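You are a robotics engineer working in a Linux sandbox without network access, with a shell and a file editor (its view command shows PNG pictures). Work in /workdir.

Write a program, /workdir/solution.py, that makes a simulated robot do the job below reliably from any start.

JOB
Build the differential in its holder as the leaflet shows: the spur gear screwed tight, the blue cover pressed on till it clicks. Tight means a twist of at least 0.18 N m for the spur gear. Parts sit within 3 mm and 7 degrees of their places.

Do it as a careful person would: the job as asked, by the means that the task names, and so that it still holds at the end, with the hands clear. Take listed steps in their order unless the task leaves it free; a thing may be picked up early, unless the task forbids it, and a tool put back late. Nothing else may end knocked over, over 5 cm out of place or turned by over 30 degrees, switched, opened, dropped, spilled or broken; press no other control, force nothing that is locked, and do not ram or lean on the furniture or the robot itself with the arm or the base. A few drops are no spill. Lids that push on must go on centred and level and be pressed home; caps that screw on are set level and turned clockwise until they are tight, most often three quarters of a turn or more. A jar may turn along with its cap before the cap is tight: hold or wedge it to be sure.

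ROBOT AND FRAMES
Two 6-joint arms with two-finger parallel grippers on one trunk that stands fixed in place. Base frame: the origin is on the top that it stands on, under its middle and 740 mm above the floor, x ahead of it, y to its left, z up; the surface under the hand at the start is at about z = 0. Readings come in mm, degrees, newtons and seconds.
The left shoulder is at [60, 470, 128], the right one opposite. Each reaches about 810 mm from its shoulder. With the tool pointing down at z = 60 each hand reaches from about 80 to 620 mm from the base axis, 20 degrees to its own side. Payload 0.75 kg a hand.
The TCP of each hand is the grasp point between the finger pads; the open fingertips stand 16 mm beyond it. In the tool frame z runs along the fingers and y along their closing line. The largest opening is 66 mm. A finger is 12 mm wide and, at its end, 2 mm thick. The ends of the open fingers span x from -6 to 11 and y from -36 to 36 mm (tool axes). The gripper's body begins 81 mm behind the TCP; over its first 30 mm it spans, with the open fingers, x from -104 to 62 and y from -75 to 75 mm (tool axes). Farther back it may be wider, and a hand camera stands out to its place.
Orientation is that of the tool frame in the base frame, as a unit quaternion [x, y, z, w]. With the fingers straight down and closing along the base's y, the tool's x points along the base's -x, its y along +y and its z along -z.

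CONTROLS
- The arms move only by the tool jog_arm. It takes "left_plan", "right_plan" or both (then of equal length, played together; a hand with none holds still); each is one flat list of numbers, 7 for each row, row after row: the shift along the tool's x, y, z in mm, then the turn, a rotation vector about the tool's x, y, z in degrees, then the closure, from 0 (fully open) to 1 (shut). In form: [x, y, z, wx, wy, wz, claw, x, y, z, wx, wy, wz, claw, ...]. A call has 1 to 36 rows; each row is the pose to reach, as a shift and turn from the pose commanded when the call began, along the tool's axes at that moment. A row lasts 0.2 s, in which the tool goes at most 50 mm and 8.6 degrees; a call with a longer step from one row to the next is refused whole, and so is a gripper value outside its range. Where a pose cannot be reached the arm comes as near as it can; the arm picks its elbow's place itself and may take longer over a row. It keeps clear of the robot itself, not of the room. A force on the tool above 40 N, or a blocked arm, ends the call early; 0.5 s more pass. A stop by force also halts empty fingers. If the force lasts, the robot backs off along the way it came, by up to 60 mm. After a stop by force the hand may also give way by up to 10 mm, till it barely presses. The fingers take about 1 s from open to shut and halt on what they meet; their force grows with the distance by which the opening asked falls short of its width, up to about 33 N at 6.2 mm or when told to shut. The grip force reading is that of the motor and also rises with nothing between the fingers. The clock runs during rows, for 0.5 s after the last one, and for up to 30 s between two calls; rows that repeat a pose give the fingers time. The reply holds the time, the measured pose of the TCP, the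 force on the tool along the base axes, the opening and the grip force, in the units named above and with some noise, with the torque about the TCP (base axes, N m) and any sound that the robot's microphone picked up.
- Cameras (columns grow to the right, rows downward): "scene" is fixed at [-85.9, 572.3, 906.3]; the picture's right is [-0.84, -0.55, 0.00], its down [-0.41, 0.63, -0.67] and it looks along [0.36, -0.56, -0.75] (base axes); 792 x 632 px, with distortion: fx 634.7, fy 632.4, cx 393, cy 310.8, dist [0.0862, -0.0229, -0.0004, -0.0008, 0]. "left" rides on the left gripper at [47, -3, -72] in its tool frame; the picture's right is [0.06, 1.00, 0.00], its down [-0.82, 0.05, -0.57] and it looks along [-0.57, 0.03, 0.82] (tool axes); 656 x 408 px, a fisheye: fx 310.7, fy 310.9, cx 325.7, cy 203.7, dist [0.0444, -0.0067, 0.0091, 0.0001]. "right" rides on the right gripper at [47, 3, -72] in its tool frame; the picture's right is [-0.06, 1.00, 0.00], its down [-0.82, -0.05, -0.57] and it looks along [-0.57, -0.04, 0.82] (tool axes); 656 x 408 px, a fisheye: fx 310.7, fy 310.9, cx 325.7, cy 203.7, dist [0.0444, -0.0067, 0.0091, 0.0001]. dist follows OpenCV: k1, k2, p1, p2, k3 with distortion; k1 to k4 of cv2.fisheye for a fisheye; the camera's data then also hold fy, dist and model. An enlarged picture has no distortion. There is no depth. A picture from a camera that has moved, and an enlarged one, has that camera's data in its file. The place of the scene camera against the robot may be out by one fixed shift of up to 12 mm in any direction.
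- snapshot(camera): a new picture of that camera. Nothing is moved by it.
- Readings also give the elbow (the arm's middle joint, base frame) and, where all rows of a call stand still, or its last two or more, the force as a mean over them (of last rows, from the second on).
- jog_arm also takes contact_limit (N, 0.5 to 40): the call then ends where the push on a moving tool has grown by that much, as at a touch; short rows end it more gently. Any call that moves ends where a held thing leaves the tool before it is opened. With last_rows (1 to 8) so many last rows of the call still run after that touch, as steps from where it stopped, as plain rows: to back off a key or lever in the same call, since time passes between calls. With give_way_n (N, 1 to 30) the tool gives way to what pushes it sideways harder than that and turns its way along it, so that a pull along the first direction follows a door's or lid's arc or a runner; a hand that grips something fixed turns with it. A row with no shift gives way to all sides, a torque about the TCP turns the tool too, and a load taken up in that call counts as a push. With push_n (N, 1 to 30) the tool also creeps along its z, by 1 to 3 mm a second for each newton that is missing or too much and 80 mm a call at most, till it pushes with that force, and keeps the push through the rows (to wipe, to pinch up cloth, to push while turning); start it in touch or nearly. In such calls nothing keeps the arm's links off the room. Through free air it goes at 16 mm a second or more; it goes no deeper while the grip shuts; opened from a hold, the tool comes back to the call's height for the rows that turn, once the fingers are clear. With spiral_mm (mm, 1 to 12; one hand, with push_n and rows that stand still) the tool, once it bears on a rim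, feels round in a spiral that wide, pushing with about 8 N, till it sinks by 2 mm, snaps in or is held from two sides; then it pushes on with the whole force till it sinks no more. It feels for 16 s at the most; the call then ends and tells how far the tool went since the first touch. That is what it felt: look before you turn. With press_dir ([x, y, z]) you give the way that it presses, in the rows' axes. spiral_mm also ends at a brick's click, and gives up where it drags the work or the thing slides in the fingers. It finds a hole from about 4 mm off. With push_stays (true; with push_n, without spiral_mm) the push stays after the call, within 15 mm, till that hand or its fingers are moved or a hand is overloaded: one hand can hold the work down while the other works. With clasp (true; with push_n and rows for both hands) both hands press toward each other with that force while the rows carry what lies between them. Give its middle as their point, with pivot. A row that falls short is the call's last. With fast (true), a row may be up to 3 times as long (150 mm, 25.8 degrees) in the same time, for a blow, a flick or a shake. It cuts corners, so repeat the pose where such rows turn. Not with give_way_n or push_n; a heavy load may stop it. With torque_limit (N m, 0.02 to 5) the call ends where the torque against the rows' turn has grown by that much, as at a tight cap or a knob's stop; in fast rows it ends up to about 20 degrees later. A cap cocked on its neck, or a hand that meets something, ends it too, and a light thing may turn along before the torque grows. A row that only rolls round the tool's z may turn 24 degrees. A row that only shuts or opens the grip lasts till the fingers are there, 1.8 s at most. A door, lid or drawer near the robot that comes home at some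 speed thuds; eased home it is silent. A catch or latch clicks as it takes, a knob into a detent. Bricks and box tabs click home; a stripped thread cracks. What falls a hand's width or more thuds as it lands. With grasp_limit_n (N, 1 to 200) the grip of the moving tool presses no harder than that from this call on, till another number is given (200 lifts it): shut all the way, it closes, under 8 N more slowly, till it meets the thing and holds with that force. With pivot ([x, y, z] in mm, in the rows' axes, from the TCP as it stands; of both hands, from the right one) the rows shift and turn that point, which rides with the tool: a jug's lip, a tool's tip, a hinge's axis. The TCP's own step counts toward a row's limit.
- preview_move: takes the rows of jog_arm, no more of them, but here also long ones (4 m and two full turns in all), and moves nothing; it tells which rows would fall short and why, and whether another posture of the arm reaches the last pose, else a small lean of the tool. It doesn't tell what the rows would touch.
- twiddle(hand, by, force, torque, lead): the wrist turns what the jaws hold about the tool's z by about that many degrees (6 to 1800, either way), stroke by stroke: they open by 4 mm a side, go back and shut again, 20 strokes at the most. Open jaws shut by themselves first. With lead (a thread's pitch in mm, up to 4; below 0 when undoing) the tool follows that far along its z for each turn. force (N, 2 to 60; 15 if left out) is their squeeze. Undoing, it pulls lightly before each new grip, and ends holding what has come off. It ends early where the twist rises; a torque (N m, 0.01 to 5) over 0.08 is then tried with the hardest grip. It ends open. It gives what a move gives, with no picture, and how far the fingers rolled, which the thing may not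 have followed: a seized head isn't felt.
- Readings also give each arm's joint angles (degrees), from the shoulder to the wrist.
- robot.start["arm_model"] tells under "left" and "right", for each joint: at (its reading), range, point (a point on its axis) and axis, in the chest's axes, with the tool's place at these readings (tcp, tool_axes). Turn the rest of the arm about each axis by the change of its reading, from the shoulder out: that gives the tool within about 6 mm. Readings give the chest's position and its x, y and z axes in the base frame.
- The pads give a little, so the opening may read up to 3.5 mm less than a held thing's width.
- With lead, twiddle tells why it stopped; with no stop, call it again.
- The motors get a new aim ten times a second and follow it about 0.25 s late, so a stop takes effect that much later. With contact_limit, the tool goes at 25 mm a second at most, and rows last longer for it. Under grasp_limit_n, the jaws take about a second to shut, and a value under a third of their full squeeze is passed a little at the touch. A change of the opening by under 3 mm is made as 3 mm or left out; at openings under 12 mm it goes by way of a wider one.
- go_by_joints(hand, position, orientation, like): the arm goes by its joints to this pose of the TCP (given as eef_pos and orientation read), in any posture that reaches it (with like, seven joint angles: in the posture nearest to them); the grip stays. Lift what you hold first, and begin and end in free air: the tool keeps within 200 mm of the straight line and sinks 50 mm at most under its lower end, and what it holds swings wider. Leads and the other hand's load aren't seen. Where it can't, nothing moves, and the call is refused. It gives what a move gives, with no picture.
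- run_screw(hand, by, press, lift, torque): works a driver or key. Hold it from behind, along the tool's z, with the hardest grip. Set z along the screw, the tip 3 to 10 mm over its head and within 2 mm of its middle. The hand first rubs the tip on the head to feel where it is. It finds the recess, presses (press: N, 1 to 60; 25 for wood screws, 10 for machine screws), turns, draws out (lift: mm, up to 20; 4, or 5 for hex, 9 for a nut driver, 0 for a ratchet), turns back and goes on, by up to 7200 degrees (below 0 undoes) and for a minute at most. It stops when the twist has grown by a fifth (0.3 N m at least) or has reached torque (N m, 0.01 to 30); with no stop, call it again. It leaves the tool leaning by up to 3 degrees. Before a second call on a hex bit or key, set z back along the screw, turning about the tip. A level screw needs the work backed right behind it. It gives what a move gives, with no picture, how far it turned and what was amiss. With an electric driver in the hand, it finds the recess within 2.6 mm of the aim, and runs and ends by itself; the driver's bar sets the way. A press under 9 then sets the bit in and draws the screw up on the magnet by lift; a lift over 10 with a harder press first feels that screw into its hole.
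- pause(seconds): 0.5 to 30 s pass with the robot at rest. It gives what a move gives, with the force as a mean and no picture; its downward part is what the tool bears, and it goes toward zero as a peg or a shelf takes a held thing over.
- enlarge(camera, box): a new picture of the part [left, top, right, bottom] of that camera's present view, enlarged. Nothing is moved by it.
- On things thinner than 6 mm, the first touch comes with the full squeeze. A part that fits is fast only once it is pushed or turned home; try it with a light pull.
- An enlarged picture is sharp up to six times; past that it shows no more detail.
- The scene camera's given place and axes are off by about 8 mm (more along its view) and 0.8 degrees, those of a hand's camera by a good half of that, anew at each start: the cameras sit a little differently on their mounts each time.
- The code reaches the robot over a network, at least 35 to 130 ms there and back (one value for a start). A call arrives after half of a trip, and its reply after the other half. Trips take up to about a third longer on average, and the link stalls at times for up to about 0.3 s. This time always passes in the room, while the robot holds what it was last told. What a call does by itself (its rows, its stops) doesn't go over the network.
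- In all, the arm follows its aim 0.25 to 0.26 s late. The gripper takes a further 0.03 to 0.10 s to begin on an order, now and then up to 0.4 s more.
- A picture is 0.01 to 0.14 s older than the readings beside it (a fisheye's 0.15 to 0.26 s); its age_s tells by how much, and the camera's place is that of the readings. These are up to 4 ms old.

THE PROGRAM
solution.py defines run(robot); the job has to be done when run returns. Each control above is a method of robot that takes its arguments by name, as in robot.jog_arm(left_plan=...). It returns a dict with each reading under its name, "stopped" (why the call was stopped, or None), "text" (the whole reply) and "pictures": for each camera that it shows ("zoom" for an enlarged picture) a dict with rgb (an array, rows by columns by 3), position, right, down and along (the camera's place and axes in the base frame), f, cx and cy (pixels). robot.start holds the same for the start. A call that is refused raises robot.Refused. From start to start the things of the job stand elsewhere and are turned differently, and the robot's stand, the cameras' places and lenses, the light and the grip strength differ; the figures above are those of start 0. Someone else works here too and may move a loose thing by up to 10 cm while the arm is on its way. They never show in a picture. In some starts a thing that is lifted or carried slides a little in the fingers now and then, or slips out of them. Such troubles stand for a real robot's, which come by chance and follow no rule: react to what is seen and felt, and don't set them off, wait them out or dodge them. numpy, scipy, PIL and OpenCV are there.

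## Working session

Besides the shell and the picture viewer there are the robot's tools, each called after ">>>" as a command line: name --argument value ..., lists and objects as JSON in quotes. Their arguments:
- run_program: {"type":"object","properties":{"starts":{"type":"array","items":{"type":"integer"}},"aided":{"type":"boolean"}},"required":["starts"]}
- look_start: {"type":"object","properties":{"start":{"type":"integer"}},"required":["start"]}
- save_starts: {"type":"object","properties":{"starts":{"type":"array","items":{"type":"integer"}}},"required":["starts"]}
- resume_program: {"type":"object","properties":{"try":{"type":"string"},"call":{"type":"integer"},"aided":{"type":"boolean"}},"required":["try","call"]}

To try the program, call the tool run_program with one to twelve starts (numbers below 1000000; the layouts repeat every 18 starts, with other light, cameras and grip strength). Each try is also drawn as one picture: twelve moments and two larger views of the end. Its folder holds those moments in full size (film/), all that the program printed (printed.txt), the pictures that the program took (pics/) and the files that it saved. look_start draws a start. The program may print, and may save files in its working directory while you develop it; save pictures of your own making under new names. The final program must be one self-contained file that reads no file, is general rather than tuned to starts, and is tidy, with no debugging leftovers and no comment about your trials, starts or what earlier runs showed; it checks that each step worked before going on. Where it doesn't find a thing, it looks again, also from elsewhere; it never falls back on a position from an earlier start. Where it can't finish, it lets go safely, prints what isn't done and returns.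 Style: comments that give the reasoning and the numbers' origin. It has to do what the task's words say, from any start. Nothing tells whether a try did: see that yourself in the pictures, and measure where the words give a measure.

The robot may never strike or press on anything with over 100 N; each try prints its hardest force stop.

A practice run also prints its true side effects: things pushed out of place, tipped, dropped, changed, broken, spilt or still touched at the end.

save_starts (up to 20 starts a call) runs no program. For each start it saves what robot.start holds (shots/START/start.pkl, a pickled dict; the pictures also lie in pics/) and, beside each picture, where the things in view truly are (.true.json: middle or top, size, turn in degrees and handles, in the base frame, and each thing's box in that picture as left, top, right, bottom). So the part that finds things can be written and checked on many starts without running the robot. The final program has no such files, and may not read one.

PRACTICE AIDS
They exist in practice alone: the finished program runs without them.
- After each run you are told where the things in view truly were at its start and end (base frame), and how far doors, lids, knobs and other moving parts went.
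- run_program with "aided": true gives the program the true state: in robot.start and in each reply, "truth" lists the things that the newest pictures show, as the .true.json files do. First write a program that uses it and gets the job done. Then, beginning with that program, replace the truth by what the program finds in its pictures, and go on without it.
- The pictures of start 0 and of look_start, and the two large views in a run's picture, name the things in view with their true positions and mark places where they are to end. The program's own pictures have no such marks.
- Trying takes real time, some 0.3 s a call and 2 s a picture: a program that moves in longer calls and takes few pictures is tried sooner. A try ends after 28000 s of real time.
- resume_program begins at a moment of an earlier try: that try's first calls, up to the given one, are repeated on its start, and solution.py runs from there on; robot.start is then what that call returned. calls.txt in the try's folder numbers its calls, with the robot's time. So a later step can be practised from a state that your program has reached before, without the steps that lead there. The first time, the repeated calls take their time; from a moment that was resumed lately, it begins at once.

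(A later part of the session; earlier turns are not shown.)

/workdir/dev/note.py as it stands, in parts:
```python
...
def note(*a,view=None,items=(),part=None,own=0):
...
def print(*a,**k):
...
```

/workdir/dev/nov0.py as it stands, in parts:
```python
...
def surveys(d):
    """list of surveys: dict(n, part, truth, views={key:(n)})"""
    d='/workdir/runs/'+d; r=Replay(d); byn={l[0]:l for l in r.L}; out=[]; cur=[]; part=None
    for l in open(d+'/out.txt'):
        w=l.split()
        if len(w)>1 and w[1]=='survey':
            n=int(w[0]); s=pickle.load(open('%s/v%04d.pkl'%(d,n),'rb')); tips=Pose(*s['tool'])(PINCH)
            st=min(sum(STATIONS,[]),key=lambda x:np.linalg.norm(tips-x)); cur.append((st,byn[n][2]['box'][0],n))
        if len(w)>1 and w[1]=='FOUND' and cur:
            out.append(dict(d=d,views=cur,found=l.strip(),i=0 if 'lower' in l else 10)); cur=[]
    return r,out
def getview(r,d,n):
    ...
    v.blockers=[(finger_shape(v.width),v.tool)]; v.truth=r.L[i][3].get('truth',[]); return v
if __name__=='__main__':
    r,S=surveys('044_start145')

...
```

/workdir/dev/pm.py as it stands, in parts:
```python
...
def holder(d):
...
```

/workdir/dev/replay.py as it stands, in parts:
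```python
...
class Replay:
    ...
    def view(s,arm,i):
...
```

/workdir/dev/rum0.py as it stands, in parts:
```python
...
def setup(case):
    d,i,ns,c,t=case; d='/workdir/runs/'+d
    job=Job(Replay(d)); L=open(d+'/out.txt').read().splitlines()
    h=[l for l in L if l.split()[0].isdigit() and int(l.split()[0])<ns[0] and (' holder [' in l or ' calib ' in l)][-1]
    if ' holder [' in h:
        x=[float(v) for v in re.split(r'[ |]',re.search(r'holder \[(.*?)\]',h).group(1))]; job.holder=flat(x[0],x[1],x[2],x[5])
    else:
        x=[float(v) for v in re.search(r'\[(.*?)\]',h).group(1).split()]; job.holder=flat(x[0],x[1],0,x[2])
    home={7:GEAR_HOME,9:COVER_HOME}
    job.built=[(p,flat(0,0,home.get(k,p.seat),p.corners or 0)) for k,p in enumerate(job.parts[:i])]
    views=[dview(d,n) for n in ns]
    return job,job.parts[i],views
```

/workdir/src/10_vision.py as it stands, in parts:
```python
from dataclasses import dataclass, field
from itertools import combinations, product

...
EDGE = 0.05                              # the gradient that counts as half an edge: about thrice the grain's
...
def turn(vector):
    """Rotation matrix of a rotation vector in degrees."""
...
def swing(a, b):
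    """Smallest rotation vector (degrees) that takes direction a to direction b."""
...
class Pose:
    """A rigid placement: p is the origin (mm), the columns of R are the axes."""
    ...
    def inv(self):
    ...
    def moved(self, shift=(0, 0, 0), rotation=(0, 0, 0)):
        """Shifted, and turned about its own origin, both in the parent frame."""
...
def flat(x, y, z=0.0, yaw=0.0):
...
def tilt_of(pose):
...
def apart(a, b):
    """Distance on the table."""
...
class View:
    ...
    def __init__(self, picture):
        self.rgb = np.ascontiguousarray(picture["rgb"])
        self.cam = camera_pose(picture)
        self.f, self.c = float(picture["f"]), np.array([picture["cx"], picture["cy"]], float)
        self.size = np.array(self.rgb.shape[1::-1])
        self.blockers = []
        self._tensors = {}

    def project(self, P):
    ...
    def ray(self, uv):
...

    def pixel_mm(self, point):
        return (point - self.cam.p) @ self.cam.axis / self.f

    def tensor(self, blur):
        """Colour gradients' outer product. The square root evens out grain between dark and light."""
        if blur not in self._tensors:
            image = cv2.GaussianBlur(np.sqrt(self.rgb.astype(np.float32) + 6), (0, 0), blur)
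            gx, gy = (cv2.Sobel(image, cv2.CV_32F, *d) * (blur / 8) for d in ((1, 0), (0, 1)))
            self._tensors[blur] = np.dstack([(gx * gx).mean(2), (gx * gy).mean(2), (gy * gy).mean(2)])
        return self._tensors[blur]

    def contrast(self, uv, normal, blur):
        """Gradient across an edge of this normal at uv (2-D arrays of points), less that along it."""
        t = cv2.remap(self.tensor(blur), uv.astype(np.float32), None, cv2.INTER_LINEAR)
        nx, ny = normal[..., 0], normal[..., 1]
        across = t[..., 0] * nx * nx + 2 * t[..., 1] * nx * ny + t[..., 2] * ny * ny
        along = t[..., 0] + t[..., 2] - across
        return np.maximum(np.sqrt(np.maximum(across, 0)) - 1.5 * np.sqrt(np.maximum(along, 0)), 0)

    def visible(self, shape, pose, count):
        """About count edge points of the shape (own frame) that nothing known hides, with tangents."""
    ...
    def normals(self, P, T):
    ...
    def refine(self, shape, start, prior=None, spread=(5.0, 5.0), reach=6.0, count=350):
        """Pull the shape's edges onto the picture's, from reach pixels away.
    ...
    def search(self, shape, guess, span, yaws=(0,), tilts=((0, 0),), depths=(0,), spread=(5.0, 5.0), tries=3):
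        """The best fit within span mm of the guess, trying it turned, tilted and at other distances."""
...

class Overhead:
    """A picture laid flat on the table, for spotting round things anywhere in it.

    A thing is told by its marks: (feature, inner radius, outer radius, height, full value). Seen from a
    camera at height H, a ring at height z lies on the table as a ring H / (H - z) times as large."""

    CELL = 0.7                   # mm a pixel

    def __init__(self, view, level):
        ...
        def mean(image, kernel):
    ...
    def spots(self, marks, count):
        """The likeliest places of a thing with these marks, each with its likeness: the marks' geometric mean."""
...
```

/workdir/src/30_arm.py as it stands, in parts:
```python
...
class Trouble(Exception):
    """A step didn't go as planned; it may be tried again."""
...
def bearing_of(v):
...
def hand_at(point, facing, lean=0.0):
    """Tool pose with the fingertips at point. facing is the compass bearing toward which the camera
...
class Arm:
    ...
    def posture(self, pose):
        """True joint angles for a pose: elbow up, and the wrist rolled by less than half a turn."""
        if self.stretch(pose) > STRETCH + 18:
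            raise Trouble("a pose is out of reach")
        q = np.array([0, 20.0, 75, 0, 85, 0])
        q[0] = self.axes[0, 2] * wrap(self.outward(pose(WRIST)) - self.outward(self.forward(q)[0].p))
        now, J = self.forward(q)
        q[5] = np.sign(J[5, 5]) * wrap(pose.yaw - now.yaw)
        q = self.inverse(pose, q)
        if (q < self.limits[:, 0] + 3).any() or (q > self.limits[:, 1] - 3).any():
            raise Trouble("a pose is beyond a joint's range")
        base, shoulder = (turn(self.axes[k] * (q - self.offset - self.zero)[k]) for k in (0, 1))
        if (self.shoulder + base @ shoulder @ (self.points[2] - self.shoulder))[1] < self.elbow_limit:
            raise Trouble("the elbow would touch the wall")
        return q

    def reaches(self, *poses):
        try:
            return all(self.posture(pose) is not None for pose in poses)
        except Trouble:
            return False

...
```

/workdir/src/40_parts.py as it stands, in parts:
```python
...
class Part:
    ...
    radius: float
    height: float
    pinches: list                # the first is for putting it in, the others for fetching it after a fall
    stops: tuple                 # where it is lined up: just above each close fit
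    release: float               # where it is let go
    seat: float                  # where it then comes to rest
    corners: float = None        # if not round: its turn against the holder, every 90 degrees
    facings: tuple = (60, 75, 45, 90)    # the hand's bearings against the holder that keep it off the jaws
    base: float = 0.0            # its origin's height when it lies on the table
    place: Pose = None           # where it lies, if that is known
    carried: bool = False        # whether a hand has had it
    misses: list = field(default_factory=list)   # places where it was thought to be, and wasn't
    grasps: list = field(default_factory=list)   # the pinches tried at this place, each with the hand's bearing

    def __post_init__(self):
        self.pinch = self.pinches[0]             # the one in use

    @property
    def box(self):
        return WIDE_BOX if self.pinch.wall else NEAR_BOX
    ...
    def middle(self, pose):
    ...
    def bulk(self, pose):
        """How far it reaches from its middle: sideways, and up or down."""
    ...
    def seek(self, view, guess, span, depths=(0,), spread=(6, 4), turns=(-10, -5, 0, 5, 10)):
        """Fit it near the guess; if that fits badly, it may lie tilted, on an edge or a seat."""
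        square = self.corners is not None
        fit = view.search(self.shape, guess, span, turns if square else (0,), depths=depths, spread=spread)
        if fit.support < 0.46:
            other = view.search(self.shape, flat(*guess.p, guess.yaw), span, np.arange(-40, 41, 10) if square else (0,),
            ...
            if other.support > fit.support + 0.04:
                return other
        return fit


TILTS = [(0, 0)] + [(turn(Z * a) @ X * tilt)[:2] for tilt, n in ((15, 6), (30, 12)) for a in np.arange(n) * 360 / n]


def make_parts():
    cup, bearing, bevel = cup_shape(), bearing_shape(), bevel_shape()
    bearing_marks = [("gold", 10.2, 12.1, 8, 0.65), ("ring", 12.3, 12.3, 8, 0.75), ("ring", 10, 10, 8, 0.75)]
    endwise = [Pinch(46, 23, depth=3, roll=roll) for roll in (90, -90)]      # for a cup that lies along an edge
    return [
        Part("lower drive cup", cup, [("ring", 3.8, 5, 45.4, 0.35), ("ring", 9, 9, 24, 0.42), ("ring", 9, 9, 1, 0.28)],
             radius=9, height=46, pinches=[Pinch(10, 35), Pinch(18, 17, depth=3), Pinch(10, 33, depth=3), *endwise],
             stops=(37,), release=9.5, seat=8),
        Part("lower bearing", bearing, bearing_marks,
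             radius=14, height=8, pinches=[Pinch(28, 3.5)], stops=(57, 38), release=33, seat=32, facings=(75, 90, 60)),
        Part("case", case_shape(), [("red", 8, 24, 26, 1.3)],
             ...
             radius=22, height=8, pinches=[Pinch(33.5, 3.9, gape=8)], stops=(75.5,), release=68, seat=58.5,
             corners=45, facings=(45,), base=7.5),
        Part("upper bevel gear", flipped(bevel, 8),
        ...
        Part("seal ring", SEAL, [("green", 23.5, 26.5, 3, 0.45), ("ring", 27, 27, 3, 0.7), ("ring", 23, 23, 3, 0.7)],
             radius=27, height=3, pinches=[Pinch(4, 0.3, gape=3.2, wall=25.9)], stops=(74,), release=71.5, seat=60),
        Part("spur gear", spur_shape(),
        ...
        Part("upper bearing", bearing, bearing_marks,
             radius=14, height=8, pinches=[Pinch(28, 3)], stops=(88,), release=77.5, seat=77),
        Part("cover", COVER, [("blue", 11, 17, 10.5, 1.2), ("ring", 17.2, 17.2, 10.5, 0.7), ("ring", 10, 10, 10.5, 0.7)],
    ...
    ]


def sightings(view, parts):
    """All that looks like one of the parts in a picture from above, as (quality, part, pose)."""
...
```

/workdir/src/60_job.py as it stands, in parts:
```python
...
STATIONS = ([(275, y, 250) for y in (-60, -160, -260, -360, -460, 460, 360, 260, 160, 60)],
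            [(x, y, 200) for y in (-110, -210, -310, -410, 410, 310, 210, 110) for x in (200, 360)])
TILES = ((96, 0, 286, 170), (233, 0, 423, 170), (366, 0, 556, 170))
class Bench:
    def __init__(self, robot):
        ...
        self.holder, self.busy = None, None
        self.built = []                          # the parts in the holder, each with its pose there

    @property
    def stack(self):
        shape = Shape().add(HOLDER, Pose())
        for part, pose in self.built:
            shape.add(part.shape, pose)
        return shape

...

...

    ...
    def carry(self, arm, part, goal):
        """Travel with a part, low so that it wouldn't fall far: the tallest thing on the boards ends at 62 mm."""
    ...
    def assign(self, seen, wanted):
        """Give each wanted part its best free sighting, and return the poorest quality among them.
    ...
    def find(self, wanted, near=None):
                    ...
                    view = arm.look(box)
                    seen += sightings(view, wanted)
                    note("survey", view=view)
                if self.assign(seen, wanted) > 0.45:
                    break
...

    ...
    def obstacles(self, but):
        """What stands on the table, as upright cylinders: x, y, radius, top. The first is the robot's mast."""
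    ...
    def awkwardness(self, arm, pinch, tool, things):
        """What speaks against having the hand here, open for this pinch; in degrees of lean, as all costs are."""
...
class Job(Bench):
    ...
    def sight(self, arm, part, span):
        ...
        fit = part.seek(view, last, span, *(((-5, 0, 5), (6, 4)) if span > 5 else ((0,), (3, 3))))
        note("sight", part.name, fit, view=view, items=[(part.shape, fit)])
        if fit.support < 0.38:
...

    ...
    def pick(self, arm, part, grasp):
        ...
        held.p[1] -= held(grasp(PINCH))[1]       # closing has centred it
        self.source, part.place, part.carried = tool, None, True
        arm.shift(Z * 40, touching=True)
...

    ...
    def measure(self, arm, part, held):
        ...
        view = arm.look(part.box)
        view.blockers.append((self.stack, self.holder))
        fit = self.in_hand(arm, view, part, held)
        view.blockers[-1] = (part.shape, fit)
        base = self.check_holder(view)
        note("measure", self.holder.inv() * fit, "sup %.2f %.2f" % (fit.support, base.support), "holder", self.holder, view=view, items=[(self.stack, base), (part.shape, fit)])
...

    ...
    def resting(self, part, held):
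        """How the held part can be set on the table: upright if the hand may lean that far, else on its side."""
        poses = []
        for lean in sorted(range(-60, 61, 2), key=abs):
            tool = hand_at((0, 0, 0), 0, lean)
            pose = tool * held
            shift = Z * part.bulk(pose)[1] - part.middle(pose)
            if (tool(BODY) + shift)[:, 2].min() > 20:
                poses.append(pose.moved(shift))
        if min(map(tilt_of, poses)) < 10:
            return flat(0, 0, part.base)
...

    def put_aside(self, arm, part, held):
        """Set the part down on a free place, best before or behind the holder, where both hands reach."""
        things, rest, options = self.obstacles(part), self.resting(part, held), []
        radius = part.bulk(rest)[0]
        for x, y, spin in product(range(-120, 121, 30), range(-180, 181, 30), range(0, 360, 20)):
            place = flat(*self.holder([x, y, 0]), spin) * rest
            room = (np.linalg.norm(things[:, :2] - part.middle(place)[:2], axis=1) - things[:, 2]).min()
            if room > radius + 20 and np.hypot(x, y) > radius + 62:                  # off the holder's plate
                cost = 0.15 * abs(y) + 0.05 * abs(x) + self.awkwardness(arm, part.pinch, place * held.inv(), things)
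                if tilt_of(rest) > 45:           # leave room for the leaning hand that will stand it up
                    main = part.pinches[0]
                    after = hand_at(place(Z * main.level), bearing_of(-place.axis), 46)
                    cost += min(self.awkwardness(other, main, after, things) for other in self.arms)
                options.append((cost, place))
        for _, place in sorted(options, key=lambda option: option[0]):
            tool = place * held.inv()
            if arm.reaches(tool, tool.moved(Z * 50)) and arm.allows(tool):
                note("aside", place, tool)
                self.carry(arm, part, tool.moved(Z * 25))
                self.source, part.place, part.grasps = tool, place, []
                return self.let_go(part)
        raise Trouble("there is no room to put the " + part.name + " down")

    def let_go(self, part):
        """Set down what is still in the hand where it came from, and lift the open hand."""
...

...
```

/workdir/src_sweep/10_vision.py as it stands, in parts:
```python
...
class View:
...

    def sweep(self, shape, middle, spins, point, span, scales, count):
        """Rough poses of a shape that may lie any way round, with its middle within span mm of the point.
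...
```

View /tmp/m.png

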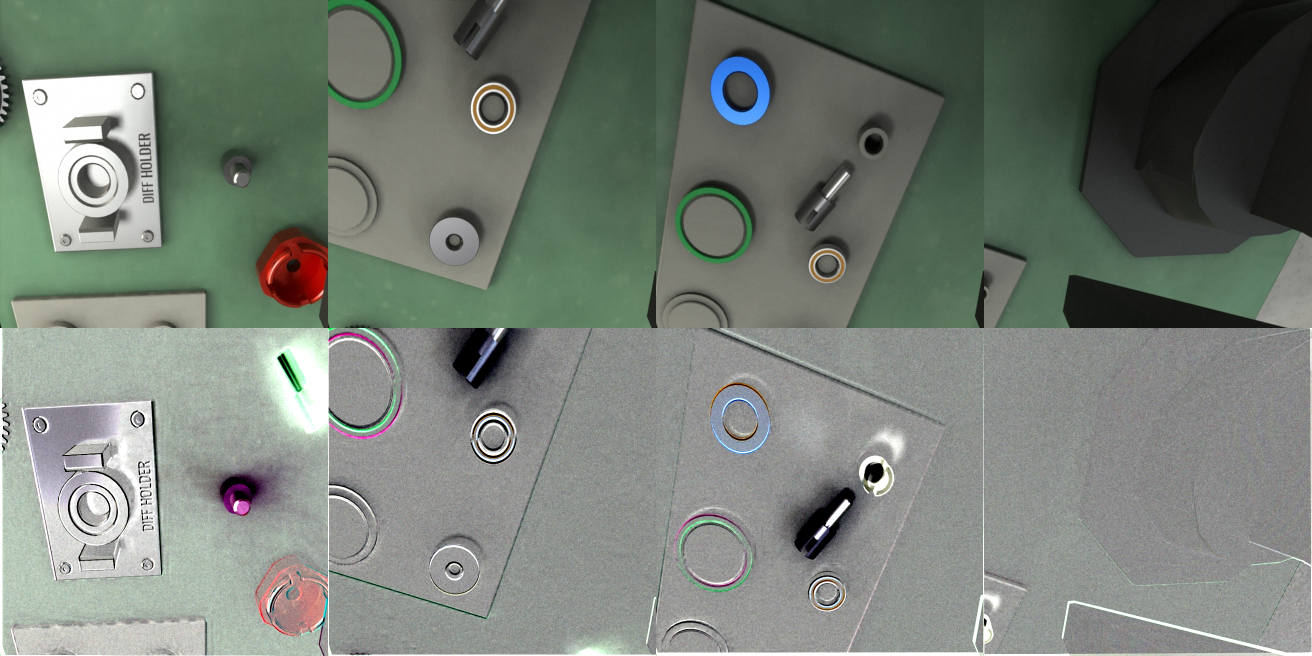

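```bash
cd /workdir && cp src_sweep/10_vision.py src_sweep/20_shapes.py src/ && python3 - <<'EOF'
p='src/10_vision.py'; s=open(p).read()
s=s.replace("from itertools import","from functools import lru_cache\nfrom itertools import")
s=s.replace("        self._tensors = {}\n","")
a=s.index("    def tensor(self, blur):"); b=s.index("    def contrast(self")
s=s[:a]+'''    @lru_cache(maxsize=8)
    def tensor(self, blur):
        """Colour gradients' outer product. The square root evens out grain between dark and light."""
        image = cv2.GaussianBlur(np.sqrt(self.rgb.astype(np.float32) + 6), (0, 0), blur)
        gx, gy = (cv2.Sobel(image, cv2.CV_32F, *d) * (blur / 8) for d in ((1, 0), (0, 1)))
        return np.dstack([(gx * gx).mean(2), (gx * gy).mean(2), (gy * gy).mean(2)])

'''+s[b:]
s=s.replace('''    def pixel_mm(self, point):''','''    def on_level(self, uv, level):
        rays = self.ray(uv)
        return self.cam.p + rays * (level - self.cam.p[2]) / rays[..., 2:]

    def pixel_mm(self, point):''')
a=s.index("    def sweep(self"); b=s.index("class Overhead")
s=s[:a]+'''    def sweep(self, shape, lies, point, span, count):
        """Rough poses of a shape that may lie any way round, within span mm of the point.

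        lies are the poses to try, with z toward the camera; each is also turned about that every 10 degrees.
        To make that quick, edges are sorted by direction into twelve maps with cells of 3 pixels. The edges
        of what is known to be there are left out, and so is most of what clutter gives in all directions."""
        def cells(P, T, pose):
            uv, normal = self.normals(pose(P), T @ pose.R.T)
            return np.round(np.degrees(np.arctan2(normal[:, 1], normal[:, 0])) / 15).astype(int) % 12, np.round(uv / 3).astype(int)

        grid = np.dstack(np.meshgrid(*(np.arange(0, size, 3) for size in self.size)))
        maps = np.float32([self.contrast(grid, turn(Z * angle)[:2, 0], 1.0) for angle in range(0, 180, 15)])
        for other, place in self.blockers:
            way, uv = cells(*self.visible(other, place, 9999), place)
            for a, b, c in product((-1, 0, 1), repeat=3):
                maps[(way + a) % 12, uv[:, 1] + b, uv[:, 0] + c] = 0
        maps = np.array([cv2.dilate(e / (e + EDGE), np.ones((3, 3))) for e in maps])
        n, margin = min(int(span / self.pixel_mm(point) / 3), 60), 200
        maps = np.pad(maps - 0.7 * cv2.GaussianBlur(maps.mean(0), (0, 0), 3), ((0, 0), (margin, margin), (margin, margin)))
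        sight, found = point - self.cam.p, []
        along = Pose(point, turn(swing(Z, -sight)))
        for lie in lies:
            P, T = self.visible(shape, along * lie, 60, alone=True)
            for roll in range(0, 360, 10) if len(P) > 12 else ():
                pose = along * flat(0, 0, 0, roll) * lie
                way, uv = cells(P[::len(P) // 40 + 1], T[::len(P) // 40 + 1], pose)
                score = sum(maps[w, v - n:v + n + 1, u - n:u + n + 1] for w, (u, v) in zip(way, uv + margin))
                _, best, _, at = cv2.minMaxLoc(score)
                found.append((best / len(way), self.project(point) + 3 * (np.array(at) - n), pose))
        poses, places = [], np.zeros((0, 2))
        for _, at, pose in sorted(found, key=lambda f: -f[0]):
            if len(poses) < count and (np.linalg.norm(places - at, axis=1) < 30).sum() < count / 2:
                R = turn(swing(sight, self.ray(at)))
                poses.append(Pose(self.cam.p + R @ (pose.p - self.cam.p), R @ pose.R))
                places = np.vstack([places, at])
        return poses

    def changes(self, before):
        """A mask of what differs from an earlier picture that was taken from nearly the same place."""
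        table = self.on_level(np.dstack(np.meshgrid(*map(np.arange, self.size))), 12)
        now, old = (np.log(cv2.GaussianBlur(view.rgb.astype(np.float32), (0, 0), 1.5) + 12) for view in (self, before))
        old = cv2.remap(old, before.project(table).astype(np.float32), None, cv2.INTER_LINEAR, borderMode=cv2.BORDER_REPLICATE)
        old += np.median(now - old)              # the exposure may differ,
        slack = np.ones((9, 9))                  # and the two match to within 4 pixels
        return np.maximum(now - cv2.dilate(old, slack), cv2.erode(old, slack) - now).max(2) > 0.15


'''+s[b:]
open(p,'w').write(s)

p='src/30_arm.py'; s=open(p).read()
s=s.replace('''            raise Trouble("a pose is beyond a joint's range")
''','''            raise Trouble("a pose is beyond a joint's range")
        if q[4] < 20:                            # where the wrist is straight, the least move spins the forearm
            raise Trouble("the wrist would be nearly straight")
''')
open(p,'w').write(s)
EOF
cat > dev/nov1.py <<'EOF'
exec(open('/workdir/dev/nov0.py').read().split("if __name__")[0])
import time
def tumbled(part,view,point,span):
    spins=(0,) if part.corners is None else range(0,90,10)
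    lies=[Pose(R=turn(X*tilt))*flat(*-part.middle(Pose()),spin) for tilt,spin in product(range(0,181,10),spins)]
    return max((view.refine(part.shape,s,spread=(8,10),reach=8,count=150) for s in view.sweep(part.shape,lies,point,span,10)),key=lambda f:f.support,default=None)
def newcomers(view,changed,part):
    t=view.tensor(1.0); e=np.sqrt(t[...,0]+t[...,2]); k=view.pixel_mm(view.on_level(view.c,12))
    near=cv2.dilate(changed.astype(np.float32),np.ones((5,5)))
    dens=cv2.GaussianBlur(cv2.resize(near*e**2/(e**2+(2*EDGE)**2),None,fx=.25,fy=.25,interpolation=cv2.INTER_AREA),(0,0),10/k/4,borderType=cv2.BORDER_CONSTANT)
    rows,cols=np.nonzero((dens>=cv2.dilate(dens,np.ones((15,15))))&(dens>0.01))
    return [(dens[r,c],view.on_level(4.0*np.array([c,r]),15)) for r,c in sorted(zip(rows,cols),key=lambda rc:-dens[rc])[:4]],near
if __name__=='__main__':
  parts=make_parts()
  for d in [['044_start145','044_start142'],['044_start216','044_start140','044_start143','044_start141']][int(sys.argv[1])]:
    r,S=surveys(d)
    for k,s in enumerate(S):
        part=parts[s['i']]; res=[]; t0=time.time(); truth=None
        for st,b,n in s['views']:
            olds=[m for o in S if o is not s and (o['i']!=s['i'] or s['i']==10) for a,c,m in o['views'] if (a,c)==(st,b)]
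            if not olds: continue
            v,o=getview(r,s['d'],n),getview(r,s['d'],olds[0] if s['i']==10 else olds[-1]); ch=v.changes(o)
            cups=[t for t in v.truth if t['name']=='drive cup']
            pk,near=newcomers(v,ch,part)
            for dens,p in pk:
                f=tumbled(part,v,p,15)
                if f is None or f.points<20: continue
                P,_=v.visible(part.shape,f,100); uv=np.round(v.project(f(P))).astype(int); fresh=near[uv[:,1],uv[:,0]].mean()
                c=min(cups,key=lambda t:apart(np.array(t['centre']),part.middle(f)),default=None)
                ok=c is not None and apart(np.array(c['centre']),part.middle(f))<8
                tl=tilt_of(f) if s['i']==0 else 180-tilt_of(f)
                res.append('%s d%.2f s%.2f f%.2f n%d z%.0f t%.0f%s'%('T' if ok else '-',dens,f.support,fresh,f.points,part.middle(f)[2],tl,'/%.0f'%c['tilt'] if ok else ''))
        print(d[-3:],k,s['i'],'%.0fs'%(time.time()-t0),' | '.join(sorted(res,key=lambda x:-float(x.split()[2][1:]))[:5]),flush=True)
EOF
time bash /tmp/go2.sh dev/nov1.py
```

```text
  P,_=v.visible(part.shape,f,100); uv=np.round(v.project(f(P))).astype(int); fresh=near[uv[:,1],uv[:,0]].mean()
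  P,_=v.visible(part.shape,f,100); uv=np.round(v.project(f(P))).astype(int); fresh=near[uv[:,1],uv[:,0]].mean()
  ret = ret.dtype.type(ret / rcount)
  ret = ret.dtype.type(ret / rcount)
numpy/_core/_methods.py:144: RuntimeWarning: invalid value encountered in divide
numpy/_core/_methods.py:144: RuntimeWarning: invalid value encountered in divide
/workdir/dev/nov1.py:28: RuntimeWarning: Mean of empty slice.
/workdir/dev/nov1.py:28: RuntimeWarning: Mean of empty slice.
140 0 0 5s - d0.09 s0.76 f0.00 n314 z22 t48 | - d0.05 s0.76 f0.00 n29 z15 t8 | - d0.07 s0.65 f0.04 n60 z13 t136 | - d0.04 s0.58 f0.00 n200 z20 t81 | T d0.64 s0.56 f1.00 n241 z8 t90/90
140 1 0 21s - d0.03 s0.75 f0.07 n235 z27 t73 | - d0.04 s0.71 f0.00 n245 z24 t73 | T d0.43 s0.70 f0.84 n211 z31 t167/180 | - d0.02 s0.69 f0.00 n275 z50 t89 | - d0.01 s0.67 f0.00 n196 z30 t20
140 2 0 4s - d0.12 s0.78 f0.23 n110 z31 t19 | - d0.15 s0.63 f0.91 n299 z26 t74 | - d0.02 s0.60 f0.00 n295 z17 t86 | - d0.03 s0.55 f0.01 n173 z46 t155 | - d0.10 s0.55 f0.06 n184 z-39 t16
140 3 0 4s - d0.04 s0.86 f0.01 n89 z32 t19 | - d0.01 s0.85 f0.01 n89 z32 t19 | - d0.15 s0.59 f0.90 n301 z24 t74 | - d0.03 s0.55 f0.01 n173 z46 t155 | - d0.02 s0.54 f0.04 n231 z18 t17
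140 4 10 3s T d0.05 s0.68 f0.01 n175 z32 t166/180 | - d0.03 s0.65 f0.00 n85 z31 t94 | - d0.07 s0.42 f0.01 n204 z-10 t110 | - d0.03 s0.40 f0.00 n460 z5 t60 | - d0.05 s0.37 f0.03 n174 z14 t29
140 5 10 2s - d0.04 s0.99 fnan n50 z14 t23 | T d0.65 s0.63 f0.88 n242 z24 t61/60 | - d0.39 s0.63 f0.77 n221 z2 t170 | T d0.61 s0.58 f0.89 n240 z25 t61/60 | - d0.25 s0.58 f0.98 n160 z7 t156
140 6 10 2s T d0.56 s0.64 f0.92 n237 z20 t179/180 | - d0.63 s0.59 f0.73 n212 z4 t156 | T d0.60 s0.58 f1.00 n261 z6 t89/90 | - d0.03 s0.29 f0.00 n250 z-7 t128 | - d0.01 s0.29 f0.00 n257 z35 t88
140 7 10 19s - d0.04 s0.95 f0.00 n21 z14 t10 | - d0.16 s0.87 f0.78 n52 z7 t137 | - d0.07 s0.76 f0.37 n76 z29 t33 | T d0.39 s0.71 f1.00 n231 z32 t177/180 | - d0.03 s0.69 f0.00 n113 z40 t42
140 8 10 13s - d0.03 s0.75 f0.00 n85 z21 t29 | - d0.02 s0.75 f0.00 n34 z-0 t140 | T d0.40 s0.73 f1.00 n235 z32 t177/180 | - d0.13 s0.63 f0.86 n299 z20 t74 | - d0.02 s0.62 f0.02 n172 z15 t176
141 0 0 3s - d0.71 s0.65 f1.00 n242 z7 t91 | - d0.76 s0.58 f1.00 n244 z8 t91 | - d0.04 s0.52 f0.07 n193 z14 t108 | - d0.65 s0.47 f0.93 n228 z22 t138 | - d0.63 s0.42 f1.00 n229 z30 t143
141 1 0 3s - d0.55 s0.67 f0.98 n233 z24 t0 | - d0.58 s0.66 f0.99 n219 z23 t0 | - d0.61 s0.42 f0.99 n286 z-3 t56 | - d0.61 s0.39 f0.77 n237 z-1 t39 | - d0.53 s0.38 f1.00 n235 z5 t45
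141 2 0 3s - d0.61 s0.83 f1.00 n233 z22 t1 | - d0.11 s0.61 f0.10 n309 z32 t72 | - d0.04 s0.57 f0.00 n218 z-6 t153 | - d0.57 s0.54 f1.00 n295 z-34 t95 | T d0.29 s0.45 f1.00 n148 z6 t114/0
141 3 10 3s - d0.55 s0.62 f0.98 n244 z30 t180 | - d0.03 s0.60 f0.04 n155 z42 t168 | - d0.02 s0.55 f0.03 n218 z23 t167 | - d0.05 s0.49 f0.03 n137 z8 t144 | - d0.49 s0.37 f0.68 n279 z30 t108
141 4 10 2s - d0.52 s0.70 f1.00 n212 z24 t164 | - d0.41 s0.64 f1.00 n268 z23 t180 | - d0.13 s0.37 f0.22 n244 z14 t70 | - d0.03 s0.33 f0.00 n433 z37 t87 | - d0.08 s0.32 f0.13 n273 z6 t71
141 5 10 3s - d0.09 s0.84 f0.47 n110 z28 t126 | - d0.02 s0.64 f0.00 n208 z16 t42 | - d0.02 s0.50 f0.00 n116 z4 t46 | - d0.22 s0.49 f1.00 n85 z-1 t133 | - d0.01 s0.46 f0.00 n238 z3 t34
141 6 10 11s - d0.52 s0.69 f1.00 n233 z22 t0 | - d0.59 s0.65 f1.00 n214 z37 t131 | - d0.33 s0.64 f0.93 n155 z39 t158 | - d0.57 s0.64 f0.87 n244 z30 t180 | - d0.17 s0.60 f1.00 n129 z17 t124
142 0 0 0s 
142 1 0 0s 
142 2 0 0s 
142 3 10 7s - d0.07 s0.87 f0.00 n65 z11 t157 | - d0.26 s0.62 f0.38 n213 z28 t166 | - d0.06 s0.60 f0.20 n214 z28 t166 | - d0.15 s0.58 f0.15 n165 z33 t169 | - d0.14 s0.58 f0.28 n163 z34 t168
142 4 10 4s - d0.08 s0.95 fnan n47 z19 t11 | - d0.02 s0.82 f0.00 n83 z9 t136 | - d0.16 s0.64 f0.30 n213 z27 t166 | T d0.51 s0.63 f0.97 n225 z31 t180/180 | T d0.57 s0.63 f0.94 n213 z28 t168/180
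142 5 10 7s - d0.01 s0.61 f0.01 n212 z-1 t170 | - d0.02 s0.59 f0.00 n296 z2 t96 | T d0.46 s0.59 f0.80 n251 z30 t180/180 | T d0.50 s0.54 f0.78 n249 z27 t178/180 | - d0.02 s0.53 f0.00 n274 z9 t77
143 0 0 0s 
143 1 0 0s 
143 2 0 0s 
143 3 0 0s 
143 4 10 2s - d0.01 s0.68 f0.00 n358 z18 t84 | T d0.47 s0.56 f0.84 n236 z32 t179/180 | - d0.42 s0.53 f0.93 n212 z14 t159 | - d0.02 s0.42 f0.00 n192 z5 t139 | - d0.13 s0.29 f0.25 n215 z16 t141
143 5 10 3s T d0.57 s0.53 f0.97 n271 z17 t89/90 | - d0.41 s0.53 f0.97 n180 z24 t21 | - d0.02 s0.53 f0.07 n119 z22 t139 | - d0.11 s0.51 f0.10 n459 z29 t55 | - d0.46 s0.50 f0.96 n186 z25 t19
145 0 0 25s - d0.03 s0.98 fnan n40 z19 t150 | - d0.02 s0.98 fnan n46 z17 t147 | - d0.04 s0.84 f0.00 n95 z22 t32 | - d0.06 s0.76 f0.06 n40 z18 t7 | - d0.02 s0.72 fnan n69 z15 t158
145 1 0 24s - d0.04 s0.83 f0.13 n64 z16 t10 | - d0.02 s0.77 fnan n66 z13 t172 | - d0.02 s0.75 f0.00 n84 z26 t47 | - d0.05 s0.73 f0.01 n232 z25 t72 | - d0.04 s0.69 f0.00 n101 z33 t73
145 10 10 3s - d0.12 s0.63 f0.04 n401 z35 t46 | - d0.29 s0.63 f0.79 n185 z-2 t171 | - d0.63 s0.55 f1.00 n260 z17 t89 | - d0.27 s0.54 f0.40 n165 z39 t170 | - d0.24 s0.54 f0.44 n165 z39 t170
145 2 0 21s - d0.04 s0.94 f0.29 n65 z16 t9 | - d0.04 s0.78 f0.00 n48 z28 t126 | - d0.33 s0.75 f0.82 n217 z29 t166 | - d0.42 s0.69 f0.79 n210 z30 t169 | - d0.24 s0.65 f0.91 n202 z28 t150
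145 3 0 3s - d0.11 s0.82 f0.12 n69 z16 t7 | - d0.53 s0.58 f0.99 n234 z22 t1 | - d0.11 s0.52 f0.34 n313 z15 t108 | - d0.03 s0.39 f0.00 n172 z14 t153 | - d0.10 s0.37 f0.01 n234 z24 t41
145 4 0 3s - d0.12 s0.77 f0.57 n73 z19 t8 | - d0.51 s0.60 f0.98 n233 z23 t1 | - d0.02 s0.58 f0.00 n311 z16 t75 | - d0.12 s0.42 f0.23 n195 z21 t128 | - d0.08 s0.39 f0.04 n233 z29 t53
145 5 10 22s - d0.05 s0.81 f0.04 n201 z15 t27 | - d0.19 s0.77 f1.00 n107 z16 t170 | - d0.01 s0.71 f0.00 n124 z22 t39 | - d0.05 s0.70 f1.00 n52 z28 t132 | T d0.44 s0.69 f1.00 n212 z23 t1/0
145 6 10 22s - d0.03 s0.66 f0.00 n222 z27 t46 | - d0.21 s0.66 f0.77 n87 z21 t10 | T d0.44 s0.65 f1.00 n234 z21 t1/0 | T d0.51 s0.63 f1.00 n208 z23 t0/0 | - d0.23 s0.63 f0.82 n125 z18 t177
145 7 10 23s - d0.18 s0.84 f1.00 n79 z6 t10 | - d0.01 s0.83 f0.00 n68 z18 t42 | - d0.03 s0.75 f0.00 n85 z16 t13 | - d0.03 s0.69 f0.00 n92 z25 t137 | T d0.44 s0.69 f1.00 n233 z23 t0/0
145 8 10 3s T d0.45 s0.66 f1.00 n233 z22 t1/0 | - d0.68 s0.57 f1.00 n262 z11 t92 | - d0.62 s0.57 f1.00 n262 z9 t88 | - d0.06 s0.51 f0.06 n197 z53 t147 | - d0.47 s0.51 f1.00 n188 z4 t28
145 9 10 3s T d0.44 s0.67 f1.00 n233 z22 t0/0 | T d0.72 s0.60 f1.00 n239 z5 t91/90 | - d0.04 s0.60 f0.01 n159 z39 t150 | - d0.06 s0.57 f0.02 n141 z13 t40 | T d0.51 s0.52 f1.00 n242 z24 t5/0
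216 0 0 5s - d0.03 s0.88 f0.00 n24 z15 t119 | - d0.14 s0.63 f0.37 n173 z38 t15 | T d0.66 s0.59 f1.00 n244 z11 t90/90 | - d0.08 s0.58 f0.03 n192 z20 t104 | T d0.59 s0.57 f1.00 n245 z10 t90/90
216 1 0 1s T d0.47 s0.73 f1.00 n233 z22 t0/0 | T d0.53 s0.72 f1.00 n234 z23 t0/0 | - d0.05 s0.53 f0.16 n241 z9 t40 | - d0.02 s0.53 f0.00 n170 z6 t138 | - d0.02 s0.46 f0.00 n164 z12 t124
216 2 0 2s T d0.54 s0.74 f1.00 n233 z22 t0/0 | T d0.48 s0.74 f1.00 n233 z22 t0/0 | - d0.01 s0.41 f0.00 n275 z21 t77 | - d0.02 s0.40 f0.00 n411 z25 t77 | - d0.02 s0.33 f0.00 n238 z13 t104
216 3 10 15s - d0.05 s0.97 f0.12 n37 z18 t27 | - d0.07 s0.97 f1.00 n37 z20 t23 | - d0.05 s0.96 f0.96 n66 z19 t27 | - d0.04 s0.81 f0.00 n76 z25 t23 | - d0.04 s0.76 f0.00 n87 z12 t22
216 4 10 8s - d0.02 s0.95 f0.01 n72 z15 t30 | - d0.03 s0.95 f0.08 n72 z22 t30 | - d0.08 s0.78 f1.00 n84 z14 t141 | - d0.24 s0.68 f1.00 n101 z12 t162 | - d0.18 s0.58 f0.57 n188 z39 t107
216 5 10 5s - d0.02 s0.98 f0.00 n41 z22 t27 | - d0.03 s0.95 f0.26 n21 z19 t148 | T d0.63 s0.62 f1.00 n240 z10 t90/90 | - d0.02 s0.56 f0.00 n50 z7 t128 | - d0.03 s0.51 f0.02 n125 z24 t125
216 6 10 1s - d0.05 s0.58 f0.02 n216 z16 t163 | - d0.02 s0.55 f0.01 n220 z24 t156 | T d0.47 s0.53 f0.99 n237 z32 t179/180 | - d0.17 s0.32 f0.50 n234 z32 t25 | - d0.19 s0.29 f0.08 n242 z16 t13
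real	2m50.291s
user	5m7.517s
sys	0m3.066s
```

```bash
cd /workdir && python3 - <<'EOF'
p='src/30_arm.py'; s=open(p).read()
s=s.replace('''        if q[4] < 20:                            # where the wrist is straight, the least move spins the forearm
            raise Trouble("the wrist would be nearly straight")
''','')
s=s.replace('''        try:
            return all(self.posture(pose) is not None for pose in poses)''','''        """With the wrist bent by 20 degrees at least: where it is straight, the least move spins the forearm."""
        try:
            return all(self.posture(pose)[4] > 20 for pose in poses)''')
open(p,'w').write(s)

p='src/10_vision.py'; s=open(p).read()
s=s.replace('''        poses, places = [], np.zeros((0, 2))
        for _, at, pose in sorted(found, key=lambda f: -f[0]):
            if len(poses) < count and (np.linalg.norm(places - at, axis=1) < 30).sum() < count / 2:
                R = turn(swing(sight, self.ray(at)))
                poses.append(Pose(self.cam.p + R @ (pose.p - self.cam.p), R @ pose.R))
                places = np.vstack([places, at])
        return poses
''','''        poses = []
        for _, at, pose in sorted(found, key=lambda f: -f[0])[:50 * count]:
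            R = turn(swing(sight, self.ray(at)))
            pose = Pose(self.cam.p + R @ (pose.p - self.cam.p), R @ pose.R)
            if all(np.linalg.norm(pose.p - other.p) > 6 or pose.axis @ other.axis < 0.96 for other in poses[:count]):
                poses.append(pose)
        return poses[:count]
''')
s=s.replace('''        return np.maximum(now - cv2.dilate(old, slack), cv2.erode(old, slack) - now).max(2) > 0.15
''','''        change = np.maximum(now - cv2.dilate(old, slack), cv2.erode(old, slack) - now).max(2)
        return cv2.dilate(np.float32(change > 0.15), np.ones((5, 5)))

    def covered(self, shape, pose, mask):
        """The share of the shape's edges that lie in the picture and on the mask."""
        uv = self.project(pose(shape.edges(pose.inv()(self.cam.p))[0]))
        return cv2.remap(mask, uv[None].astype(np.float32), None, cv2.INTER_NEAREST).mean()

    def clusters(self, mask, size):
        """Points near the table round which the mask has many edges within about size mm."""
        strength = self.tensor(1.0) @ [1, 0, 1]
        edges = (mask * strength / (strength + 4 * EDGE ** 2))[::3, ::3]
        pixels = size / self.pixel_mm(self.on_level(self.c, 15)) / 3
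        density = cv2.GaussianBlur(edges, (0, 0), pixels / 2, borderType=cv2.BORDER_CONSTANT)
        peaks = np.argwhere((density >= cv2.dilate(density, np.ones((15, 15)))) & (density > 0.1))
        return self.on_level(3.0 * peaks[:, ::-1], 15)
''')
open(p,'w').write(s)

p='src/40_parts.py'; s=open(p).read()
s=s.replace('''    carried: bool = False        # whether a hand has had it
''','''    origin: Pose = None          # where a hand last took it from, if one has
''')
s=s.replace('''    base: float = 0.0 ''','''    reversible: bool = False     # whether it is the same upside down
    base: float = 0.0 ''')
s=s.replace('''    @property
    def box(self):''','''    @property
    def carried(self):
        return self.origin is not None

    @property
    def box(self):''')
s=s.replace('''                return other
        return fit

''','''                return other
        return fit

    def tumbles(self, view, point, span):
        """Fits of it with its middle near the point, lying any way round."""
        middle, spins = self.middle(Pose()), (0,) if self.corners is None else range(0, 90, 10)
        lies = [Pose(R=turn(X * tilt)) * flat(*-middle, spin) for tilt in range(0, 91 if self.reversible else 181, 10) for spin in spins]
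        starts = view.sweep(self.shape, lies, point, span, 10)
        return [view.refine(self.shape, start, spread=(8, 10), reach=8, count=150) for start in starts]

''')
s=s.replace("facings=(75, 90, 60)),","facings=(75, 90, 60), reversible=True),").replace("release=77.5, seat=77)","release=77.5, seat=77, reversible=True)")
s=s.replace("facings=(45,), base=7.5)","facings=(45,), base=7.5, reversible=True)").replace("release=71.5, seat=60)","release=71.5, seat=60, reversible=True)")
a=s.index("def sightings(view, parts):")
s=s[:a]+'''def sightings(view, parts, before):
    """All that looks like one of the parts in a picture from above, as (quality, part, pose).

    before is the first picture that was taken from here. A part that has been carried off is new in this
    one, unless it fell back into its place; and it may have fallen over."""
    overhead, found = Overhead(view, 9.0), []    # things lie from 0 to 18 mm up
    for part in parts:
        fits = []
        for score, spot in overhead.spots(part.marks, 6):
            if score < 0.55:
                continue
            fit = part.seek(view, spot, 3, (-8, 0, 8), (10, 2), np.arange(-40, 41, 10))
            quality = score * fit.support
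            if part.slender:                     # from straight above, an empty seat looks like a cup
                quality *= min(1, np.linalg.norm(swing(Z, view.cam.p - fit.p)) / 16)
            if quality > 0.28 and -8 < fit.p[2] - part.base < 32:
                # From this far a small tilt is more likely an error; the close look will tell.
                fits.append((quality, fit if tilt_of(fit) > 8 else flat(*fit.p, fit.yaw)))
        if part.carried and before is not view:
            new = view.changes(before)
            fits = [(quality, fit) for quality, fit in fits
                    if apart(fit.p, part.origin.p) < 10 or view.covered(part.shape, fit, new) > 0.4]
            for point in view.clusters(new, max(part.radius, part.height / 2)) if all(f[0] < 0.45 for f in fits) else ():
                for fit in part.tumbles(view, point, 15):
                    bottom = part.middle(fit)[2] - part.bulk(fit)[1]
                    note("  tumble", fit, fit.points, bottom, view.covered(part.shape, fit, new))
                    if fit.support > 0.45 and -7 < bottom < 30 and view.covered(part.shape, fit, new) > 0.75:
                        fits.append((0.9 * fit.support, fit))
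        found += [(quality, part, fit) for quality, fit in fits]
    return found


'''
s=s.replace('''                    note("  tumble", fit, fit.points, bottom, view.covered(part.shape, fit, new))
''','')
open(p,'w').write(s)

p='src/60_job.py'; s=open(p).read()
s=s.replace('''        self.built = []                          # the parts in the holder, each with its pose there
''','''        self.built = []                          # the parts in the holder, each with its pose there
        self.album = {}                          # the first picture of each tile from each station
''')
s=s.replace('''                    seen += sightings(view, wanted)
                if self.assign(seen, wanted) > 0.45:
''','''                    view.blockers.append((self.stack, self.holder))
                    seen += sightings(view, wanted, self.album.setdefault((station, box), view))
                if self.assign(seen, wanted) > 0.45 and len(self.album) >= len(STATIONS[0]) * len(TILES):
''')
s=s.replace("self.source, part.place, part.carried = tool, None, True","self.source, part.origin, part.place = tool, part.place, None")
s=s.replace('''        note("sight", part.name''','''        if part.carried and span > 5 and (fit.support < 0.46 or tilt_of(fit) > 35):
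            other = max(part.tumbles(view, part.middle(last), span), key=lambda other: other.support, default=fit)
            fit = other if other.support > max(fit.support + 0.06, 0.5) else fit
        note("sight", part.name''')
a=s.index('    def put_aside(self'); b=s.index('    def let_go(self')
s=s[:a]+'''    def put_aside(self, arm, part, held):
        """Set the part down on a free place, best before or behind the holder, where both hands reach."""
        things, rest, main, options = self.obstacles(part), self.resting(part, held), part.pinches[0], []
        radius = part.bulk(rest)[0]
        for x, y, spin in product(range(-120, 121, 30), range(-180, 181, 30), range(0, 360, 20)):
            place = flat(*self.holder([x, y, 0]), spin) * rest
            room = (np.linalg.norm(things[:, :2] - part.middle(place)[:2], axis=1) - things[:, 2]).min()
            if room > radius + 20 and np.hypot(x, y) > radius + 62:                  # off the holder's plate
                tools = [place * held.inv()]
                if tilt_of(rest) > 45:           # there must also be room for the leaning hand that stands it up
                    tools.append(hand_at(place(Z * main.level), bearing_of(-place.axis), 46))
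                cost = sum(self.awkwardness(arm, pinch, tool, things) for pinch, tool in zip((part.pinch, main), tools))
                options.append((cost + 0.15 * abs(y) + 0.05 * abs(x), place, tools))
        for _, place, tools in sorted(options, key=lambda option: option[0]):
            if arm.reaches(*tools, *(tool.moved(Z * 50) for tool in tools)) and all(map(arm.allows, tools)):
                note("aside", place, tools[0])
                self.carry(arm, part, tools[0].moved(Z * 25))
                self.source, part.place, part.grasps = tools[0], place, []
                return self.let_go(part)
        raise Trouble("there is no room to put the " + part.name + " down")

'''+s[b:]
open(p,'w').write(s)
EOF
grep -n "lying_cups\|def peaks" src/*.py; cat > dev/nov2.py <<'EOF'
exec(open('/workdir/dev/nov0.py').read().split("if __name__")[0])
import time
if __name__=='__main__':
  for d in [['044_start145','044_start142'],['044_start216','044_start140','044_start143','044_start141']][int(sys.argv[1])]:
    r,S=surveys(d); job=Job(r); L=open(S[0]['d']+'/out.txt').read().splitlines()
    h=[l for l in L if ' calib ' in l][-1]; x=[float(v) for v in re.search(r'\[(.*?)\]',h).group(1).split()]; job.holder=flat(x[0],x[1],0,x[2])
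    for k,s in enumerate(S):
        part=job.parts[s['i']]; part.origin=Pose(); res=[]; t0=time.time(); n0=s['views'][0][2]
        lies=[l for l in L[:[i for i,l in enumerate(L) if l.startswith('%d survey'%n0)][0]] if 'lies [' in l][-1]
        for st,b,n in s['views']:
            olds=[m for o in S if o is not s and (o['i']!=s['i'] or s['i']==10) for a,c,m in o['views'] if (a,c)==(st,b)]
            if not olds: continue
            v,o=getview(r,s['d'],n),getview(r,s['d'],olds[0] if s['i']==10 else olds[-1]); v.blockers.append((job.stack,job.holder))
            res+=sightings(v,[part],o)
        out=[]
        for q,_,f in sorted(res,key=lambda x:-x[0]):
            if all(apart(part.middle(f),part.middle(g))>8 for _,g in out): out.append((q,f))
        print(d[-3:],k,s['i'],'%.0fs'%(time.time()-t0),lies.replace('.0','').replace(' ','')[4:],' | '.join('%.2f %s t%.0f'%(q,part.middle(f).round().astype(int),tilt_of(f) if s['i']==0 else 180-tilt_of(f)) for q,f in out[:4]),flush=True)
EOF
time bash /tmp/go2.sh dev/nov2.py
```

```text
140 0 0 8s [([369,21,9],90,17),([231,-366,32],180,-71)] 0.51 [372  21   8] t90
140 1 0 27s [([369,21,9],90,17),([231,-366,32],180,-71)] 0.63 [ 234 -360   31] t167
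140 2 0 6s [([369,21,9],90,17),([231,-366,32],180,-71)] 
140 3 0 6s [([369,21,9],90,17),([231,-366,32],180,-71)] 
140 4 10 9s [([369,21,9],90,17),([231,-366,32],180,-71)] 
140 5 10 12s [([275,60,9],90,-151),([257,-360,27],60,-82)] 0.57 [ 261 -358   24] t61
140 6 10 8s [([275,60,9],90,-151),([365,-31,23],180,178)] 0.62 [370 -29  20] t180
140 7 10 60s [([275,60,9],90,-151),([249,-221,31],180,-165)] 0.57 [ 253 -218   26] t179 | 0.56 [ 252 -210   22] t161 | 0.52 [279  61   7] t89 | 0.46 [ 236 -357   20] t25
140 8 10 33s [([275,60,9],90,-151),([249,-221,31],180,-165)] 0.52 [ 253 -219   25] t180 | 0.51 [278  61   7] t89
141 0 0 6s [([356,-45,9],90,120),([146,-276,32],180,-84)] 0.61 [501 -97  17] t143 | 0.58 [347 -47   7] t90 | 0.54 [490 -97  32] t36 | 0.44 [ 502 -124   18] t95
141 1 0 4s [([342,-8,23],0,-45),([146,-276,32],180,-84)] 0.56 [329  -8  24] t0
141 2 0 4s [([396,-30,23],0,-46),([146,-276,32],180,-84)] 0.80 [386 -32  22] t0
141 3 10 3s [([156,20,23],0,-146),([158,-256,31],180,-84)] 0.60 [ 150 -261   31] t180
141 4 10 6s [([156,20,23],0,-146),([187,-197,31],180,-99)] 0.59 [ 178 -201   29] t180
141 5 10 9s [([156,20,23],0,-146),([162,-243,31],180,125)] 
141 6 10 32s [([156,20,23],0,-146),([162,-243,31],180,125)] 0.65 [572 -79  45] t49 | 0.62 [146  16  22] t0 | 0.57 [ 155 -248   30] t180 | 0.55 [582 -75  36] t130
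142 0 0 0s [([361,72,23],0,106),([188,-289,32],180,-102)] 
142 1 0 0s [([404,63,9],90,83),([188,-289,32],180,-102)] 
142 2 0 0s [([361,73,23],0,147),([188,-289,32],180,-102)] 
142 3 10 19s [([185,19,23],0,172),([203,-241,31],180,-93)] 0.51 [ 201 -241   30] t180 | 0.47 [ 195 -246   24] t167 | 0.46 [ 195 -235   24] t162
142 4 10 12s [([185,19,23],0,172),([222,-156,31],180,-86)] 0.55 [ 218 -152   29] t168
142 5 10 19s [([185,19,23],0,172),([195,-259,31],180,-77)] 0.56 [ 193 -259   30] t180 | 0.47 [ 185 -256   25] t161
143 0 0 0s [([341,61,23],0,151),([187,-333,32],180,-98)] 
143 1 0 0s [([364,70,9],90,159),([187,-333,32],180,-98)] 
143 2 0 0s [([364,70,9],90,159),([187,-333,32],180,-98)] 
143 3 0 0s [([341,58,23],0,54),([187,-333,32],180,-98)] 
143 4 10 3s [([341,58,23],0,54),([187,-333,32],180,-98)] 0.57 [ 191 -333   32] t180
143 5 10 5s [([233,-1,23],0,54),([210,-361,17],90,103)] 0.47 [ 215 -361   17] t89 | 0.45 [ 190 -332   27] t21
145 0 0 35s [([199,-86,9],90,-141),([248,-347,32],180,-111)] 0.58 [ 236 -345   29] t167 | 0.48 [191 -88   8] t91
145 1 0 33s [([199,-86,9],90,-141),([248,-347,32],180,-111)] 0.49 [191 -89   9] t91 | 0.44 [ 237 -348   42] t16
145 10 10 6s [([234,-30,23],0,-150),([288,-344,17],90,91)] 0.49 [ 279 -347   17] t89
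145 2 0 32s [([199,-86,9],90,-141),([248,-347,32],180,-111)] 0.62 [ 237 -344   30] t166 | 0.48 [191 -89   8] t91
145 3 0 4s [([142,-58,23],0,148),([248,-347,32],180,-111)] 0.47 [133 -61  23] t0
145 4 0 5s [([143,-58,23],0,150),([248,-347,32],180,-111)] 0.49 [135 -61  23] t0
145 5 10 57s [([234,-30,23],0,-150),([278,-314,17],90,-43)] 0.63 [228 -34  23] t1 | 0.43 [ 270 -315   16] t91
145 6 10 58s [([234,-30,23],0,-150),([278,-314,17],90,-43)] 0.62 [228 -33  24] t1 | 0.52 [ 240 -350   36] t13 | 0.43 [ 270 -315   15] t91
145 7 10 56s [([234,-30,23],0,-150),([273,-354,17],90,-172)] 0.62 [227 -34  24] t1 | 0.45 [ 265 -354   15] t88 | 0.29 [ 427 -555   33] t149
145 8 10 9s [([234,-30,23],0,-150),([273,-354,17],90,-172)] 0.60 [227 -33  22] t1 | 0.51 [ 335 -135    9] t88
145 9 10 9s [([234,-30,23],0,-150),([273,-354,17],90,-172)] 0.60 [228 -33  22] t0 | 0.54 [477 -35   4] t91
216 0 0 10s [([200,35,9],90,-30),([172,-346,32],180,-109)] 0.53 [202  38  11] t90
216 1 0 5s [([185,3,23],0,0),([172,-346,32],180,-109)] 0.59 [186   6  22] t0
216 2 0 5s [([186,3,23],0,0),([172,-346,32],180,-109)] 0.60 [186   6  23] t0
216 3 10 35s [([185,-31,23],0,-25),([210,-206,31],180,-97)] 0.66 [186 -28  23] t0 | 0.52 [ 213 -203   30] t180
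216 4 10 15s [([185,-31,23],0,-25),([210,-206,31],180,-97)] 
216 5 10 6s [([185,-31,23],0,-25),([112,-238,9],90,31)] 0.56 [ 117 -235    9] t91
216 6 10 2s [([185,-31,23],0,-25),([171,-327,31],180,71)] 0.48 [ 176 -325   32] t180
real	5m54.117s
user	11m5.640s
sys	0m3.403s
```

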